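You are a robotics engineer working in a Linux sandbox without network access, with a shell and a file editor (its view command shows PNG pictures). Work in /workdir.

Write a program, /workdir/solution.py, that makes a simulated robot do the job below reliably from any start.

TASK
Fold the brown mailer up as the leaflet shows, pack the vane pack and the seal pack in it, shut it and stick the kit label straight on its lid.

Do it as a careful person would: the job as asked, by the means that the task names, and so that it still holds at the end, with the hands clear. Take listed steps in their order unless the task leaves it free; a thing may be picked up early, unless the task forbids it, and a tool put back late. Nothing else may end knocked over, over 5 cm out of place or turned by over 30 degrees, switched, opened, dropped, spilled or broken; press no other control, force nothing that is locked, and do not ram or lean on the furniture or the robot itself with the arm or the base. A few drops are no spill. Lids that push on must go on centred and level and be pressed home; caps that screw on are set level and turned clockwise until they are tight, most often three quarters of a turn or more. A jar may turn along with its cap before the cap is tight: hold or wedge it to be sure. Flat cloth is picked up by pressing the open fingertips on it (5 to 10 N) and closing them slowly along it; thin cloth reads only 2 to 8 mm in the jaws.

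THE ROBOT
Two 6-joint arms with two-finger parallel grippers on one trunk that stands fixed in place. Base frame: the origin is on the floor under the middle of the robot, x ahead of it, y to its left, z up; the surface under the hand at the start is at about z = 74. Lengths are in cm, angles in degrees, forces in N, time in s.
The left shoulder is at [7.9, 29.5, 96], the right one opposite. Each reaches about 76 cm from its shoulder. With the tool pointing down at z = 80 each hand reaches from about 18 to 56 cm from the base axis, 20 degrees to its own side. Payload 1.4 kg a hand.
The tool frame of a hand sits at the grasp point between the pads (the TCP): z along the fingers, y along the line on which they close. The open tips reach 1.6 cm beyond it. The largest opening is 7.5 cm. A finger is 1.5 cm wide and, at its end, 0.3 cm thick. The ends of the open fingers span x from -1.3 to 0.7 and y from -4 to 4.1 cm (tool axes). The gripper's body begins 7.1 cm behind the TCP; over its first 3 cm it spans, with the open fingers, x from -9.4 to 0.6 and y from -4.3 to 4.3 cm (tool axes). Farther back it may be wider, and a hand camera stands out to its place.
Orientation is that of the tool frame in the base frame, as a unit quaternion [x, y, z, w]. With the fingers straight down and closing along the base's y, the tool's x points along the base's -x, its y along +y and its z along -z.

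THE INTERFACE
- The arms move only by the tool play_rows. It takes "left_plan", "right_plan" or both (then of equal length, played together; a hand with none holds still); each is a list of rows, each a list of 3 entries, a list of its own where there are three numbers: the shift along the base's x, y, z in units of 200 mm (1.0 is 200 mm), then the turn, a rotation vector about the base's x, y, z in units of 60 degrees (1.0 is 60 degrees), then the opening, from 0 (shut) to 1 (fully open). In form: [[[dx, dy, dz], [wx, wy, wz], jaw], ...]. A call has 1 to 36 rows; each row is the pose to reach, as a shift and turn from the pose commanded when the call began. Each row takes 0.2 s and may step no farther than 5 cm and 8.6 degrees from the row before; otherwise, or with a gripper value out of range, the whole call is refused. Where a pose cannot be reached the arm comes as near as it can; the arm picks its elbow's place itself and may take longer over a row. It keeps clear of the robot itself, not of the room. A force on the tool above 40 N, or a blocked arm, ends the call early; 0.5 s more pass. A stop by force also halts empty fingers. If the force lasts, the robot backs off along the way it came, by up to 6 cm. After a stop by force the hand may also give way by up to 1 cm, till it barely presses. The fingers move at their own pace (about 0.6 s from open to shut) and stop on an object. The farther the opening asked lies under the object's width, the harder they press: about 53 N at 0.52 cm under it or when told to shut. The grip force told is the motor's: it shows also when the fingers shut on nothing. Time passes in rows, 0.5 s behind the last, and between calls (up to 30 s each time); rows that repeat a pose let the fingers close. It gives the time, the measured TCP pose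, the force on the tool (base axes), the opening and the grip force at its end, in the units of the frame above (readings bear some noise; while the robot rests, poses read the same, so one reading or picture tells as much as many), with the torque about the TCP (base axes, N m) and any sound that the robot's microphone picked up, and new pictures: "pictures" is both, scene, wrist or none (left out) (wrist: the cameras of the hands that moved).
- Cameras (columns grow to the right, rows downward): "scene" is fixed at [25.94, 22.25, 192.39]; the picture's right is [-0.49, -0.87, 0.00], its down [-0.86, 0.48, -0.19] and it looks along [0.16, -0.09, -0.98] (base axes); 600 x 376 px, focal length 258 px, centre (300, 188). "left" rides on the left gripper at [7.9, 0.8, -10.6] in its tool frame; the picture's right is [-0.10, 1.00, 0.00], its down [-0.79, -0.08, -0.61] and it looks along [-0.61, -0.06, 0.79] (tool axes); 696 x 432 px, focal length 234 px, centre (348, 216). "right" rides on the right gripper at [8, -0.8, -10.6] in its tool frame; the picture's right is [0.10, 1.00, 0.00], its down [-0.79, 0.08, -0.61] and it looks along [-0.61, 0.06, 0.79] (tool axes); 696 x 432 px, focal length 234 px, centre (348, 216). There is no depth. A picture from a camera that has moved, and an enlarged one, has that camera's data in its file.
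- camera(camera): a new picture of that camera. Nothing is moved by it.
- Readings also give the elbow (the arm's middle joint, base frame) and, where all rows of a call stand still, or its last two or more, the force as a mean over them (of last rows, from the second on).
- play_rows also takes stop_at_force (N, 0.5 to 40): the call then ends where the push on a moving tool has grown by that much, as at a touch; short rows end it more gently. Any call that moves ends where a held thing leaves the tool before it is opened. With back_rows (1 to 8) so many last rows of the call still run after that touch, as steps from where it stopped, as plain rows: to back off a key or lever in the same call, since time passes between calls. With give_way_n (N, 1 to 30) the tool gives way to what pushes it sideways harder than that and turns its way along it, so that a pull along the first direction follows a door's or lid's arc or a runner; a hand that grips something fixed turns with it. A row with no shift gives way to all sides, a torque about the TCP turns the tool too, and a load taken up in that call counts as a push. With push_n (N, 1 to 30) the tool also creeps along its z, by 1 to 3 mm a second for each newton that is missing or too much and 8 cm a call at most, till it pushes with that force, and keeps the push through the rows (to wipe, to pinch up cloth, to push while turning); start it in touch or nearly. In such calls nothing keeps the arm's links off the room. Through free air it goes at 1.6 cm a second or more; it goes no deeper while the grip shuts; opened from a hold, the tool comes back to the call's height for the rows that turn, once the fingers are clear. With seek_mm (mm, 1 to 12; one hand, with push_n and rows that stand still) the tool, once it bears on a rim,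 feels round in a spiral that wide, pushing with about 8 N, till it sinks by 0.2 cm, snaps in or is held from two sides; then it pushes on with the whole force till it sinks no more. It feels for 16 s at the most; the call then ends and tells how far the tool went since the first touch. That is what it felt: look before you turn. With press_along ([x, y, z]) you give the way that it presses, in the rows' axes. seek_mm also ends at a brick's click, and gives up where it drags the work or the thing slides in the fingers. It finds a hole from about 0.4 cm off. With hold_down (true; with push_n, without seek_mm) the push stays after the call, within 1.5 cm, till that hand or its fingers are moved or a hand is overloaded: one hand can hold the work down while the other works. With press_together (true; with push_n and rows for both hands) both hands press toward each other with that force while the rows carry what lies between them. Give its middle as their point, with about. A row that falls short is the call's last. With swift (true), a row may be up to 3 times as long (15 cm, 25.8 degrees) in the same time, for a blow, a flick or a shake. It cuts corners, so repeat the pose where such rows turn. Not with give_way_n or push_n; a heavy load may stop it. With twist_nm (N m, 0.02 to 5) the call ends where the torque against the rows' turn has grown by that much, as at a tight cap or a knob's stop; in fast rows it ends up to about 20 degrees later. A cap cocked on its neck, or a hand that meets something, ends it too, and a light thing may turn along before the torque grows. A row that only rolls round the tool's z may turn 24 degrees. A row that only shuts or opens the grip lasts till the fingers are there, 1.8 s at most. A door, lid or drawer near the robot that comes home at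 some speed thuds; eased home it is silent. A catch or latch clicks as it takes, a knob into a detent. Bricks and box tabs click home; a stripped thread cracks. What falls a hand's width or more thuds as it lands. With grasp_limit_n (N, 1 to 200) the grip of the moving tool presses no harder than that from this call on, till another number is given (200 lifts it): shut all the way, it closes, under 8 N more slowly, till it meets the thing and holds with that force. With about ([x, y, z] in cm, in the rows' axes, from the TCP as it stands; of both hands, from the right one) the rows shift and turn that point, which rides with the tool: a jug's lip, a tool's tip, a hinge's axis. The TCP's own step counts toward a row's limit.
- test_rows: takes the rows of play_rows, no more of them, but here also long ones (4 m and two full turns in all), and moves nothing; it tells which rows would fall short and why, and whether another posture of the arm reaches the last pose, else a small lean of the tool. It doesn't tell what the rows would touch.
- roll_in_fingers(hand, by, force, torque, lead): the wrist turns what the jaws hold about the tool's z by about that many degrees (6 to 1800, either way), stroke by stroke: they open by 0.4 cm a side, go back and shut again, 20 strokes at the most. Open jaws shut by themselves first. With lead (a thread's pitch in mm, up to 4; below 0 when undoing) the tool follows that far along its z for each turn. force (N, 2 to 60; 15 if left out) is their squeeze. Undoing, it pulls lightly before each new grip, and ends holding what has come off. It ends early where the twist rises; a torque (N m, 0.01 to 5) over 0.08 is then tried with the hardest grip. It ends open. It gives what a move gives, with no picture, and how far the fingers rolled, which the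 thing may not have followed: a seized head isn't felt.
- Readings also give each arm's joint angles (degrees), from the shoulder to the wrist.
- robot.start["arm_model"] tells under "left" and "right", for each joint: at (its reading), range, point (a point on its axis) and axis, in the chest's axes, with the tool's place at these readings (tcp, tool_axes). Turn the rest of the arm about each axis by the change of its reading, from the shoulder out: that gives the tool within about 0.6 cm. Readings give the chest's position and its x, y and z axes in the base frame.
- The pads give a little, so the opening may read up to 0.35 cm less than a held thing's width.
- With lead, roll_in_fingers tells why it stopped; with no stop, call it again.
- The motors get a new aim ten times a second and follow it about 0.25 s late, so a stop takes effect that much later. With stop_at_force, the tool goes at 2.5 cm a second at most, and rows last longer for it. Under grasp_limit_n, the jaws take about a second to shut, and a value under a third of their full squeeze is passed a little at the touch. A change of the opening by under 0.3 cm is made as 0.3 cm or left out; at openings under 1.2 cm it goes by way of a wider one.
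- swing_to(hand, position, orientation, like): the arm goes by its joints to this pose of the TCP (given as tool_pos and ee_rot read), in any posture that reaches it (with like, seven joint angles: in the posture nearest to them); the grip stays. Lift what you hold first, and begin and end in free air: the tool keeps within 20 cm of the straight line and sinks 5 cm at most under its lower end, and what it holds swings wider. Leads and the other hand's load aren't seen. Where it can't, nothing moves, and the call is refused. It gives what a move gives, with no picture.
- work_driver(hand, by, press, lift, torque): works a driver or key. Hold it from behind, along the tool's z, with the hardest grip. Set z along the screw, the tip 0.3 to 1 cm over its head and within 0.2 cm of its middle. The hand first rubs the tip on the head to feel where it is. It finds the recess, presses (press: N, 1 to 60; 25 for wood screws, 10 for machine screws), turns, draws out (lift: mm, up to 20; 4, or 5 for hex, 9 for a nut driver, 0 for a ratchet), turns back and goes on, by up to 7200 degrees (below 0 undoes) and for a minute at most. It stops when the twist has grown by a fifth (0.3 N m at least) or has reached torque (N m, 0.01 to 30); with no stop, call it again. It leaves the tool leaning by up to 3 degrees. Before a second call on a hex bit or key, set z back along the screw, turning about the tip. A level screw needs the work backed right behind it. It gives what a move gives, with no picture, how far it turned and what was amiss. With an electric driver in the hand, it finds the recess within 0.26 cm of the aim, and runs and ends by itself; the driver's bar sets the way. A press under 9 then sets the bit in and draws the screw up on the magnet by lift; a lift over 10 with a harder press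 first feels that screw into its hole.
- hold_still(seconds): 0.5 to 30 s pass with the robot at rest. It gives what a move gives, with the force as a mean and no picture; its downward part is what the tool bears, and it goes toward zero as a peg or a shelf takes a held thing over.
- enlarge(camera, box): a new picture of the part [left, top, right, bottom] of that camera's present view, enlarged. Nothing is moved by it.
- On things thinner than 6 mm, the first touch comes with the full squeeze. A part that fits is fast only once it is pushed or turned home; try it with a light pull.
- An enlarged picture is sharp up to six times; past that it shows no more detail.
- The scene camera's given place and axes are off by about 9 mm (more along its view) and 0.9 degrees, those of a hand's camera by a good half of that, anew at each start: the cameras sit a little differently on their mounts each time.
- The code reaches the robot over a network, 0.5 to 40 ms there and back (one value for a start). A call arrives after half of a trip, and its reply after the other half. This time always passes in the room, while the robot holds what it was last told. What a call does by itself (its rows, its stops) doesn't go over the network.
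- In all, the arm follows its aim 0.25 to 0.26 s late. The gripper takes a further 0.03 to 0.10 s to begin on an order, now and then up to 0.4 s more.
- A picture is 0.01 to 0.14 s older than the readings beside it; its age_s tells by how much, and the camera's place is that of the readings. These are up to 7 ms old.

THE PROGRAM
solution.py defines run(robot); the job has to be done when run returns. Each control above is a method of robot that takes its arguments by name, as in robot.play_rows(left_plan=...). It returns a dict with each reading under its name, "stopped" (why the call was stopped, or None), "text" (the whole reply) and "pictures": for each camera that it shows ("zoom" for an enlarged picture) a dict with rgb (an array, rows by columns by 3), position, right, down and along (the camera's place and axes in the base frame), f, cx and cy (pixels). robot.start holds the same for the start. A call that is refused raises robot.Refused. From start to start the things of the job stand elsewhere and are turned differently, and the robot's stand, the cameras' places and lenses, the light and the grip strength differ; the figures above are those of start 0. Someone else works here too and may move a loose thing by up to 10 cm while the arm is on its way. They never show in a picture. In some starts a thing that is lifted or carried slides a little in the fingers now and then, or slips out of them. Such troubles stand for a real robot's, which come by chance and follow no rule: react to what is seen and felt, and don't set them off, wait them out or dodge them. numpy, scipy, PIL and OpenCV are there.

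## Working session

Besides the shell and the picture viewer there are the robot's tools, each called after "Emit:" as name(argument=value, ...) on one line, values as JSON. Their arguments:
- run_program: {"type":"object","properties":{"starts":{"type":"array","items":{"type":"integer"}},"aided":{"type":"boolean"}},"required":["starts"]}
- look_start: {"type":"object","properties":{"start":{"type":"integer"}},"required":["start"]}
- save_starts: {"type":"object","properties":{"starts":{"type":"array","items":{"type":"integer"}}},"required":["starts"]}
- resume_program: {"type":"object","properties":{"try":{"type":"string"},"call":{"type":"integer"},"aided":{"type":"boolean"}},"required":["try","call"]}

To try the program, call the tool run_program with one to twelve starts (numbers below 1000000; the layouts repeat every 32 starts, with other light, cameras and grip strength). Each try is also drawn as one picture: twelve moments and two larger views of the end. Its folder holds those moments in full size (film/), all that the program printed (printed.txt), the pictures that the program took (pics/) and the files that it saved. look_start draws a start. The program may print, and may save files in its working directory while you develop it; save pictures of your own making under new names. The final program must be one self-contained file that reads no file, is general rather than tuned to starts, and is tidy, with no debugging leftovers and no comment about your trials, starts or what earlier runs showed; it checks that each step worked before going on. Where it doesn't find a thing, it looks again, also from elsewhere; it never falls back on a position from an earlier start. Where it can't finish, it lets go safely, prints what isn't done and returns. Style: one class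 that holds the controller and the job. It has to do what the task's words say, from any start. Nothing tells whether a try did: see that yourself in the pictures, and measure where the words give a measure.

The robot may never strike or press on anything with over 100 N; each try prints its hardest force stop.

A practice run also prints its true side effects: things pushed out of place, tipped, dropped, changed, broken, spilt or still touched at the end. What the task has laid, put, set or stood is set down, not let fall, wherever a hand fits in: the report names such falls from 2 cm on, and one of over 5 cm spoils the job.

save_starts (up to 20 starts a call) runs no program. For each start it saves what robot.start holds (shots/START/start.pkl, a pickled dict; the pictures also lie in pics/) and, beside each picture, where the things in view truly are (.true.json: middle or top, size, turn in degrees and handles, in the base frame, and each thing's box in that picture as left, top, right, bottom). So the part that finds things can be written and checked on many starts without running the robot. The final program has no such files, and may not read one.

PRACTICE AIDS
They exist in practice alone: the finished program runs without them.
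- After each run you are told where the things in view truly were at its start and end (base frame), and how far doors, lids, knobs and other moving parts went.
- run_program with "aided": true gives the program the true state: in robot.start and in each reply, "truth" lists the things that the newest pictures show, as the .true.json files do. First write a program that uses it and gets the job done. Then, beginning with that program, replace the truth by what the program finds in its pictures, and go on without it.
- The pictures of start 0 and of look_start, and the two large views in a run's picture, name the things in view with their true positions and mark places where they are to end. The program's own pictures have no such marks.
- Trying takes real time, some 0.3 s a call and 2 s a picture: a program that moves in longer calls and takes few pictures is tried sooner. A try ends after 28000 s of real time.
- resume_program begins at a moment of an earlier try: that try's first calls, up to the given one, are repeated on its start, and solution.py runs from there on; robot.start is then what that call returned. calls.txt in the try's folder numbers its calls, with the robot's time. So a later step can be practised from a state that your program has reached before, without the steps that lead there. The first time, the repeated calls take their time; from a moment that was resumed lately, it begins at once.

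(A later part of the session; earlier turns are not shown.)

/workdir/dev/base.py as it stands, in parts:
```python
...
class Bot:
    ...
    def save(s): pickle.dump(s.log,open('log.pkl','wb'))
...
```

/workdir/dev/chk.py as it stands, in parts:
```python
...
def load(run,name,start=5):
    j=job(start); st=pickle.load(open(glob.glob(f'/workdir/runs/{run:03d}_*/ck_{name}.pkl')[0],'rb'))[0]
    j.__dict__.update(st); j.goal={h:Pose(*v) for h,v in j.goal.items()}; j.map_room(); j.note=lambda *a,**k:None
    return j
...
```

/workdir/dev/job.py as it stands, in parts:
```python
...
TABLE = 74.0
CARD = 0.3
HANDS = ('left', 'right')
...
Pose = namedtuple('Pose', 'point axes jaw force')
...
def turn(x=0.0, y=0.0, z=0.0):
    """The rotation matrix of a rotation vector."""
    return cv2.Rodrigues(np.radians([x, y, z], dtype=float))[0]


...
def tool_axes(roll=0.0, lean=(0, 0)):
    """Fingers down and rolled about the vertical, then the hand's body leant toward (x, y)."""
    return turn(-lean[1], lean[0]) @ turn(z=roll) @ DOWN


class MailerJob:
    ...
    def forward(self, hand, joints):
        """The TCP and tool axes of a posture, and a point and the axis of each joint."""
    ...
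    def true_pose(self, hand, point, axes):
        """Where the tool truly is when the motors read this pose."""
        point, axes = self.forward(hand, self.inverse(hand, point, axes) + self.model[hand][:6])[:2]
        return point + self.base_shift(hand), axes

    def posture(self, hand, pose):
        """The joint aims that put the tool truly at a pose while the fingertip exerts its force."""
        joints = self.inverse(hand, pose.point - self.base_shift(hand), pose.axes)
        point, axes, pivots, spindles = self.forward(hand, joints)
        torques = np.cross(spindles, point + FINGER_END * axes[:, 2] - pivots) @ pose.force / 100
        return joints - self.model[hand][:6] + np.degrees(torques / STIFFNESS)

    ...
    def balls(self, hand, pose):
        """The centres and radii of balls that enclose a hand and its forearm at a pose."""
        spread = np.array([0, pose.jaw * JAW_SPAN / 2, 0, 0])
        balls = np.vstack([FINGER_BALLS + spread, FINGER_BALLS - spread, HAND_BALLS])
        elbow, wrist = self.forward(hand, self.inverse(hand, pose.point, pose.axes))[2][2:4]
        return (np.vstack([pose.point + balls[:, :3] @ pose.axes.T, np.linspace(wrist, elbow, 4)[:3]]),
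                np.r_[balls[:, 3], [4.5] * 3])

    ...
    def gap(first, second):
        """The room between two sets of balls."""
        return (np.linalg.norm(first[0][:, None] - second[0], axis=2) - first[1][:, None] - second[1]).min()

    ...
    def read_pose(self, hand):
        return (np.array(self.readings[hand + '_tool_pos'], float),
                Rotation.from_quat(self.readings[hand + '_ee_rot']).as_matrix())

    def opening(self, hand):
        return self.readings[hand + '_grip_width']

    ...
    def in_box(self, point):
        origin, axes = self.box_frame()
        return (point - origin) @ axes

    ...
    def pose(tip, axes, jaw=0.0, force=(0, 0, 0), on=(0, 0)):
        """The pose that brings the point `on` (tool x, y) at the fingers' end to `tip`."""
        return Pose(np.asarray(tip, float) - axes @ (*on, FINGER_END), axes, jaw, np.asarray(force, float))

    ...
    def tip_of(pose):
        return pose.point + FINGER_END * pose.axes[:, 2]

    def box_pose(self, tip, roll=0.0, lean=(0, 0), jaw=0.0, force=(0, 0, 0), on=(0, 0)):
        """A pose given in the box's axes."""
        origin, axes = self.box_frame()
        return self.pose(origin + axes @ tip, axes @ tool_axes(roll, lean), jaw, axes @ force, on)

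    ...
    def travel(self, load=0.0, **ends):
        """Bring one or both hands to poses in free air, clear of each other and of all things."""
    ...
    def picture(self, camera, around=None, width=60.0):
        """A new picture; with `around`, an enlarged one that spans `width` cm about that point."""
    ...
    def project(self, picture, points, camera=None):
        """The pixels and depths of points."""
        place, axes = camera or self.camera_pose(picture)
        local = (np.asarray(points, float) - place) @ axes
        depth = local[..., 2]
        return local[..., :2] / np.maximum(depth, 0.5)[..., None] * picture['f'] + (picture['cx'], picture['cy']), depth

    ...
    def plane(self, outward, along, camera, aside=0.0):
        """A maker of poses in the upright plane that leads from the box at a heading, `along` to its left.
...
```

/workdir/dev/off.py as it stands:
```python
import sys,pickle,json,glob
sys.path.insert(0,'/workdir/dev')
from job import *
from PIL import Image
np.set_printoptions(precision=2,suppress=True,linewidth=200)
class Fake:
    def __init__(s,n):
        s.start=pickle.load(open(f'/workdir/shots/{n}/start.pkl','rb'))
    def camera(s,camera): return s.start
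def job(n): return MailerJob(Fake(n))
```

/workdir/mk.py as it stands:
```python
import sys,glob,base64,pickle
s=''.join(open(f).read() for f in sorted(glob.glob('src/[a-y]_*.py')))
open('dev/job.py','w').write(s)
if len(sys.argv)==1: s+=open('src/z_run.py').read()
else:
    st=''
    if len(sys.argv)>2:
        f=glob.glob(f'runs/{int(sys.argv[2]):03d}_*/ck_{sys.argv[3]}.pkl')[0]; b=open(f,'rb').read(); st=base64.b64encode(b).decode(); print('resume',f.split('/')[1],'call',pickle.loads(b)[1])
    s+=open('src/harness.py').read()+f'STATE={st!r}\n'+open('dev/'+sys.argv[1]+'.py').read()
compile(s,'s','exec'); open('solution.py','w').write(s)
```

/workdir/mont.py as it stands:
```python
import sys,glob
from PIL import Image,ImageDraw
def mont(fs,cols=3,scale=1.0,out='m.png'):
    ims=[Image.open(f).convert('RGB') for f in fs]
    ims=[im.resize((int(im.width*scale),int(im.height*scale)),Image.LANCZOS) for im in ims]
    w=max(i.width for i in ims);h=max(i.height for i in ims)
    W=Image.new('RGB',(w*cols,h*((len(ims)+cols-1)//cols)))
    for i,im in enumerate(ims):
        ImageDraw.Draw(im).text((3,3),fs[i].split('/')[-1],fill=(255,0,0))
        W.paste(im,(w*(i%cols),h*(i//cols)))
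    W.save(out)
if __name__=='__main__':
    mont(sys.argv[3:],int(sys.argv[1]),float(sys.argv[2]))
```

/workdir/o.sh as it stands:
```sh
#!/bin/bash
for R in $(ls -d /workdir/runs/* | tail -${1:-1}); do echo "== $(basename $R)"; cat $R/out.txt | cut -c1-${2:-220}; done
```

Emit:
resume_program(try="046_start5", call=178, aided=true)

```text
start 5: the program ran to its end; ended at 337 s after 43 calls; force stops 0; side effects: sk box is still touched; sk box front is still touched; sk box flap is still touched; picture: runs/050_start5/film.png
truly, at the start (base frame, cm): brown mailer middle [38.9, -1.4, 74.1], turned -93.0 degrees; vane pack middle [37.3, 35.7, 74.9], turned -81.0 degrees; brown mailer inside top [39.3, -1.4, 74.3], turned -93.0 degrees; seal pack middle [53.7, 22.4, 74.8], turned 74.0 degrees; kit label middle [55.7, -31.2, 81.5], turned -119.0 degrees; brown mailer right front ear middle [29.1, -13.2, 74.1], turned to -0.0 degrees (shut 90.0, open 0.0); brown mailer right outer wall middle [38.3, -14.4, 74.1], turned to 0.0 degrees (shut 90.0, open 0.0); brown mailer right wall top middle [38.2, -18.0, 74.1], turned to 0.0 degrees (shut 90.0, open 0.0); brown mailer front wall middle [29.6, -0.9, 74.1], turned to 0.0 degrees (shut 90.0, open 0.0); brown mailer right inner wall middle [38.0, -21.5, 74.1], turned to 0.0 degrees (shut 90.0, open 0.0); brown mailer right back ear middle [47.6, -14.0, 74.1], turned to 0.0 degrees (shut 90.0, open 0.0); brown mailer back wall middle [48.3, -1.8, 74.1], turned to -0.0 degrees (shut 90.0, open 0.0); brown mailer left front ear middle [30.2, 11.3, 74.1], turned to -0.0 degrees (shut 90.0, open 0.0); brown mailer left outer wall middle [39.5, 11.7, 74.1], turned to 0.0 degrees (shut 90.0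, open 0.0); brown mailer right lid wing middle [57.1, -13.3, 74.1], turned to 0.0 degrees (shut 90.0, open 0.0); brown mailer lid middle [57.5, -2.2, 74.1], turned to -0.0 degrees (shut 90.0, open 0.0)
truly, at the end (base frame, cm): brown mailer middle [43.9, 0.0, 74.1], turned -95.0 degrees; vane pack middle [28.5, 54.1, 74.9], turned -180.0 degrees; brown mailer inside top [44.3, 0.0, 74.3], turned -95.0 degrees; seal pack middle [39.8, 54.2, 74.8], turned 0.0 degrees; kit label middle [55.7, -31.2, 81.5], turned -119.0 degrees; brown mailer front wall middle [34.6, 0.9, 74.2], turned to 1.2 degrees (shut 90.0, open 0.0); brown mailer right outer wall middle [42.7, -13.0, 74.2], turned to 0.3 degrees (shut 90.0, open 0.0); brown mailer right back ear middle [49.8, -12.7, 77.2], turned to -16.2 degrees (shut 90.0, open 0.0); brown mailer back wall middle [50.2, -0.6, 77.4], turned to 87.0 degrees (shut 90.0, open 0.0); brown mailer right wall top middle [42.3, -16.6, 74.2], turned to 0.2 degrees (shut 90.0, open 0.0); brown mailer left front ear middle [35.8, 13.1, 74.2], turned to 0.1 degrees (shut 90.0, open 0.0); brown mailer right front ear middle [33.5, -11.3, 74.2], turned to 0.4 degrees (shut 90.0, open 0.0); brown mailer right lid wing middle [49.6, -11.7, 86.7], turned to 0.1 degrees (shut 90.0, open 0.0); brown mailer lid middle [50.6, -0.6, 86.6], turned to 0.4 degrees (shut 90.0, open 0.0); brown mailer right inner wall middle [42.0, -20.1, 74.2], turned to -0.0 degrees (shut 90.0, open 0.0); brown mailer left outer wall middle [45.1, 13.0, 74.2], turned to 0.2 degrees (shut 90.0, open 0.0)
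truly, parts that move: brown mailer right front ear turns from 90 (shut) to 0 (open) degrees: -0 at the start, -0 to 0.4 on the way, 0.4 at the end; brown mailer right outer wall turns from 90 (shut) to 0 (open) degrees: 0 at the start, 0 to 0.5 on the way, 0.3 at the end; brown mailer right wall top turns from 90 (shut) to 0 (open) degrees: 0 at the start, 0 to 0.3 on the way, 0.2 at the end; brown mailer front wall turns from 90 (shut) to 0 (open) degrees: 0 at the start, 0 to 1.2 on the way, 1.2 at the end; brown mailer right inner wall turns from 90 (shut) to 0 (open) degrees: 0 at the start, 0 to 0 on the way, -0 at the end; brown mailer right back ear turns from 90 (shut) to 0 (open) degrees: 0 at the start, -16.3 to 0 on the way, -16.2 at the end; brown mailer back wall turns from 90 (shut) to 0 (open) degrees: -0 at the start, -0 to 87.1 on the way, 87 at the end; brown mailer left front ear turns from 90 (shut) to 0 (open) degrees: -0 at the start, -0 to 0.1 on the way, 0.1 at the end
```

```bash
cd /workdir; ./o.sh 1 300; python mont.py 2 1 $(ls runs/050*/pics/*left.png | tail -7 | sed -n '3p;4p;6p;7p')
```

```text
== 050_start5
   >> the right forearm leant on something, up to 4 N
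(15, 3, 3) 14.17,0.28 |2 13.14,0.34 |4 12.56,0.42 |6 12.40,0.47 |8 12.32,0.49 |10 12.28,0.46 |12 11.92,0.48 |14 11.52,0.55 |16 10.96,0.58 [43.3, -0.2] -93.0
   >> the right forearm leant on something, up to 4 N
(15, 3, 7) 14.38,0.26 |2 14.17,0.25 |4 14.07,0.31 |6 11.42,0.52 |8 11.35,0.51 |10 11.26,0.55 |12 11.16,0.61 |14 11.08,0.57 |16 10.42,0.69 [43.9, 0.0] -95.0
   >> the right forearm leant on something, up to 4 N
(0, 3, 3) 13.91,0.21 |2 12.59,0.29 |4 11.56,0.31 |6 10.81,0.41 |8 10.76,0.40 |10 10.66,0.47 |12 10.59,0.54 |14 10.53,0.55 |16 10.42,0.64 [43.9, 0.0] -95.0
   >> left hand out of reach, approached as far as the arm can: row 1 (row 1: the arm would meet the other arm; short by 1.0 cm and 2.0 degrees)
EXC RuntimeError('a move was cut short (out of reach)') [('experiment', 1235), ('move', 289), ('play', 305)]
real 39 cpu 2
```

View /workdir/m.png

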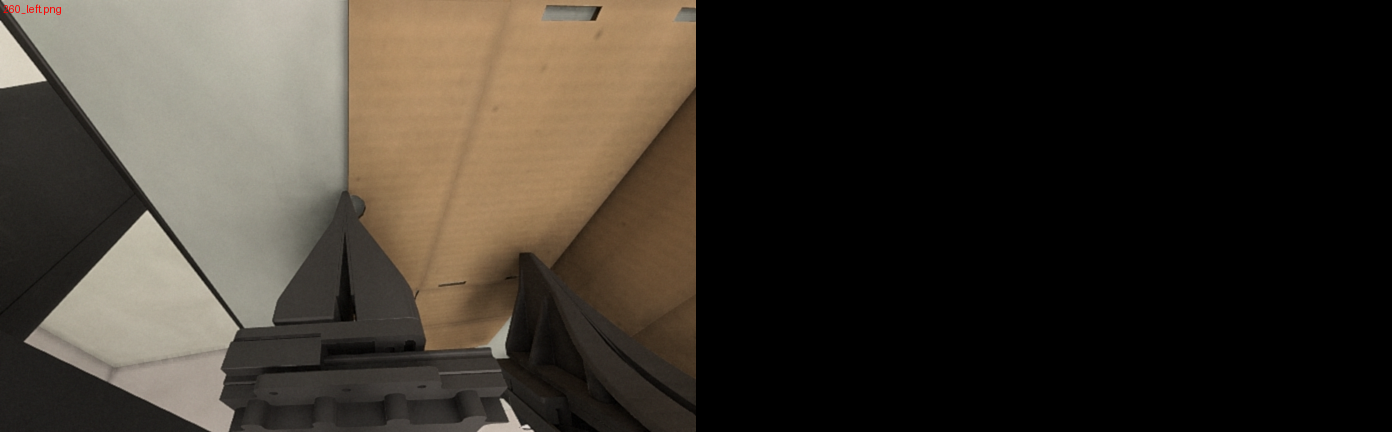

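```bash
cd /workdir; cat >> src/harness.py <<'E'
def draw_balls(j,name,pic,hands=HANDS):
    o=cv2.resize(pic['rgb'],None,fx=1.5,fy=1.5,interpolation=cv2.INTER_CUBIC)
    for h in hands:
        c,r=j.balls(h,Pose(*j.true_pose(h,*j.read_pose(h)),j.opening(h)/7.5,None)); u,d=j.project(pic,c)
        for a,b,e in zip(u,d,r):
            if b>3: cv2.circle(o,(int(a[0]*1.5),int(a[1]*1.5)),int(1.5*e*pic['f']/b),(255,0,0),1,cv2.LINE_AA)
    Image.fromarray(o).save(name)
E
cat > dev/x9.py <<'E'
def experiment(j):
    for i,(tip,roll,lean) in enumerate((((34,-24,12),0,(0,0)),((36,-20,10),90,(0,-45)))):
        j.travel(right=j.pose((tip[0],tip[1],TABLE+tip[2]),tool_axes(roll,lean)),left=j.pose((36,22,TABLE+30),turn(x=-48)@tool_axes(90)))
        draw_balls(j,f'b{i}.png',j.picture('scene',(36,-28,95),44),['right'])
        draw_balls(j,f'c{i}.png',j.picture('left',np.array(j.readings['right_tool_pos'])+(0,-3,14),46),['right'])
E
python mk.py x9 46 A
cat > dev/t5.py <<'E'
from chk import *
j=load(46,'A')
def cmd(h,p): return Pose(*j.forward(h,j.posture(h,p)+j.model[h][:6])[:2],p.jaw,None)
hold=j.box_pose((5,2,CARD),180,(42,-5),force=(0,-4,-16))
for aside,tilt,F in((0,3,16),(0,-10,0),(15,3,16)):
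  at=j.plane(-90,-3,-1,aside); p=at((12.65,.2),tilt,(-F,-3))
  for nm,a,b in(('real',p,hold),('cmd',cmd('left',p),cmd('right',hold)),('cmd/real',cmd('left',p),hold)): print(aside,F,nm,j.gap(j.balls('left',a),j.balls('right',b)),j.in_box(j.tip_of(a)),j.in_box(j.tip_of(b)))
E
cd dev; python t5.py
```

```text
resume 046_start5 call 178
0 16 real 6.566814717648762 [ -3.   -12.95   0.18] [5.  2.  0.3]
0 16 cmd 2.9810631764927873 [-0.87 -7.47  2.04] [ 9.17 -6.12 -6.01]
0 16 cmd/real 3.919574477890703 [-0.87 -7.47  2.04] [5.  2.  0.3]
0 0 real 4.1044301252638755 [ -3.   -12.95   0.25] [5.  2.  0.3]
0 0 cmd 4.175153451674942 [ -3.34 -15.42  -0.42] [ 9.17 -6.12 -6.01]
0 0 cmd/real 6.099085292732881 [ -3.34 -15.42  -0.42] [5.  2.  0.3]
15 16 real 7.794646930121087 [ -3.   -12.95   0.18] [5.  2.  0.3]
15 16 cmd 5.1093253611794625 [-0.93 -6.78  3.18] [ 9.17 -6.12 -6.01]
15 16 cmd/real 5.316244664442686 [-0.93 -6.78  3.18] [5.  2.  0.3]
```

Emit:
resume_program(try="046_start5", call=178, aided=true)

```text
start 5: the program ran to its end; ended at 308 s after 12 calls; force stops 0; side effects: none; picture: runs/051_start5/film.png
truly, at the start (base frame, cm): brown mailer middle [38.9, -1.4, 74.1], turned -93.0 degrees; vane pack middle [37.3, 35.7, 74.9], turned -81.0 degrees; brown mailer inside top [39.3, -1.4, 74.3], turned -93.0 degrees; seal pack middle [53.7, 22.4, 74.8], turned 74.0 degrees; kit label middle [55.7, -31.2, 81.5], turned -119.0 degrees; brown mailer right front ear middle [29.1, -13.2, 74.1], turned to -0.0 degrees (shut 90.0, open 0.0); brown mailer right outer wall middle [38.3, -14.4, 74.1], turned to 0.0 degrees (shut 90.0, open 0.0); brown mailer right wall top middle [38.2, -18.0, 74.1], turned to 0.0 degrees (shut 90.0, open 0.0);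 brown mailer front wall middle [29.6, -0.9, 74.1], turned to 0.0 degrees (shut 90.0, open 0.0); brown mailer right inner wall middle [38.0, -21.5, 74.1], turned to 0.0 degrees (shut 90.0, open 0.0); brown mailer right back ear middle [47.6, -14.0, 74.1], turned to 0.0 degrees (shut 90.0, open 0.0); brown mailer back wall middle [48.3, -1.8, 74.1], turned to -0.0 degrees (shut 90.0, open 0.0); brown mailer left front ear middle [30.2, 11.3, 74.1], turned to -0.0 degrees (shut 90.0, open 0.0); brown mailer left outer wall middle [39.5, 11.7, 74.1], turned to 0.0 degrees (shut 90.0, open 0.0); brown mailer right lid wing middle [57.1, -13.3, 74.1], turned to 0.0 degrees (shut 90.0, open 0.0); brown mailer lid middle [57.5, -2.2, 74.1], turned to -0.0 degrees (shut 90.0, open 0.0)
truly, at the end (base frame, cm): brown mailer middle [42.3, -0.6, 74.1], turned -90.0 degrees; vane pack middle [28.5, 54.1, 74.9], turned -180.0 degrees; brown mailer inside top [42.7, -0.6, 74.3], turned -90.0 degrees; seal pack middle [39.8, 54.2, 74.8], turned 0.0 degrees; kit label middle [55.7, -31.2, 81.5], turned -119.0 degrees; brown mailer right inner wall middle [42.3, -20.8, 74.2], turned to -0.0 degrees (shut 90.0, open 0.0); brown mailer right wall top middle [42.3, -17.2, 74.2], turned to 0.3 degrees (shut 90.0, open 0.0); brown mailer right front ear middle [33.0, -12.8, 74.2], turned to 0.4 degrees (shut 90.0, open 0.0); brown mailer right outer wall middle [42.3, -13.7, 74.2], turned to 0.2 degrees (shut 90.0, open 0.0); brown mailer right lid wing middle [49.1, -11.7, 86.7], turned to 0.1 degrees (shut 90.0, open 0.0); brown mailer right back ear middle [49.4, -12.7, 77.2], turned to -16.3 degrees (shut 90.0, open 0.0); brown mailer front wall middle [32.9, -0.6, 74.2], turned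 to 0.1 degrees (shut 90.0, open 0.0); brown mailer lid middle [49.1, -0.6, 86.6], turned to 0.4 degrees (shut 90.0, open 0.0); brown mailer back wall middle [48.6, -0.6, 77.4], turned to 87.0 degrees (shut 90.0, open 0.0); brown mailer left lid wing middle [49.0, 10.6, 86.7], turned to 0.2 degrees (shut 90.0, open 0.0); brown mailer tuck flap middle [48.8, -0.6, 95.5], turned to 13.0 degrees (shut 90.0, open 0.0)
truly, parts that move: brown mailer right front ear turns from 90 (shut) to 0 (open) degrees: -0 at the start, -0 to 0.4 on the way, 0.4 at the end; brown mailer right outer wall turns from 90 (shut) to 0 (open) degrees: 0 at the start, 0 to 0.2 on the way, 0.2 at the end; brown mailer right wall top turns from 90 (shut) to 0 (open) degrees: 0 at the start, 0 to 0.3 on the way, 0.3 at the end; brown mailer front wall turns from 90 (shut) to 0 (open) degrees: 0 at the start, 0 to 0.1 on the way, 0.1 at the end; brown mailer right inner wall turns from 90 (shut) to 0 (open) degrees: 0 at the start, 0 to 0 on the way, -0 at the end; brown mailer right back ear turns from 90 (shut) to 0 (open) degrees: 0 at the start, -16.3 to 0 on the way, -16.3 at the end; brown mailer back wall turns from 90 (shut) to 0 (open) degrees: -0 at the start, -0 to 87 on the way, 87 at the end; brown mailer left front ear turns from 90 (shut) to 0 (open) degrees: -0 at the start, -0 to 0.1 on the way, 0.1 at the end
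```

```bash
cd /workdir; ./o.sh 1 300; python mont.py 2 1 runs/051*/{b0,b1,c0,c1}.png
```

```text
== 051_start5
real 13 cpu 3
```

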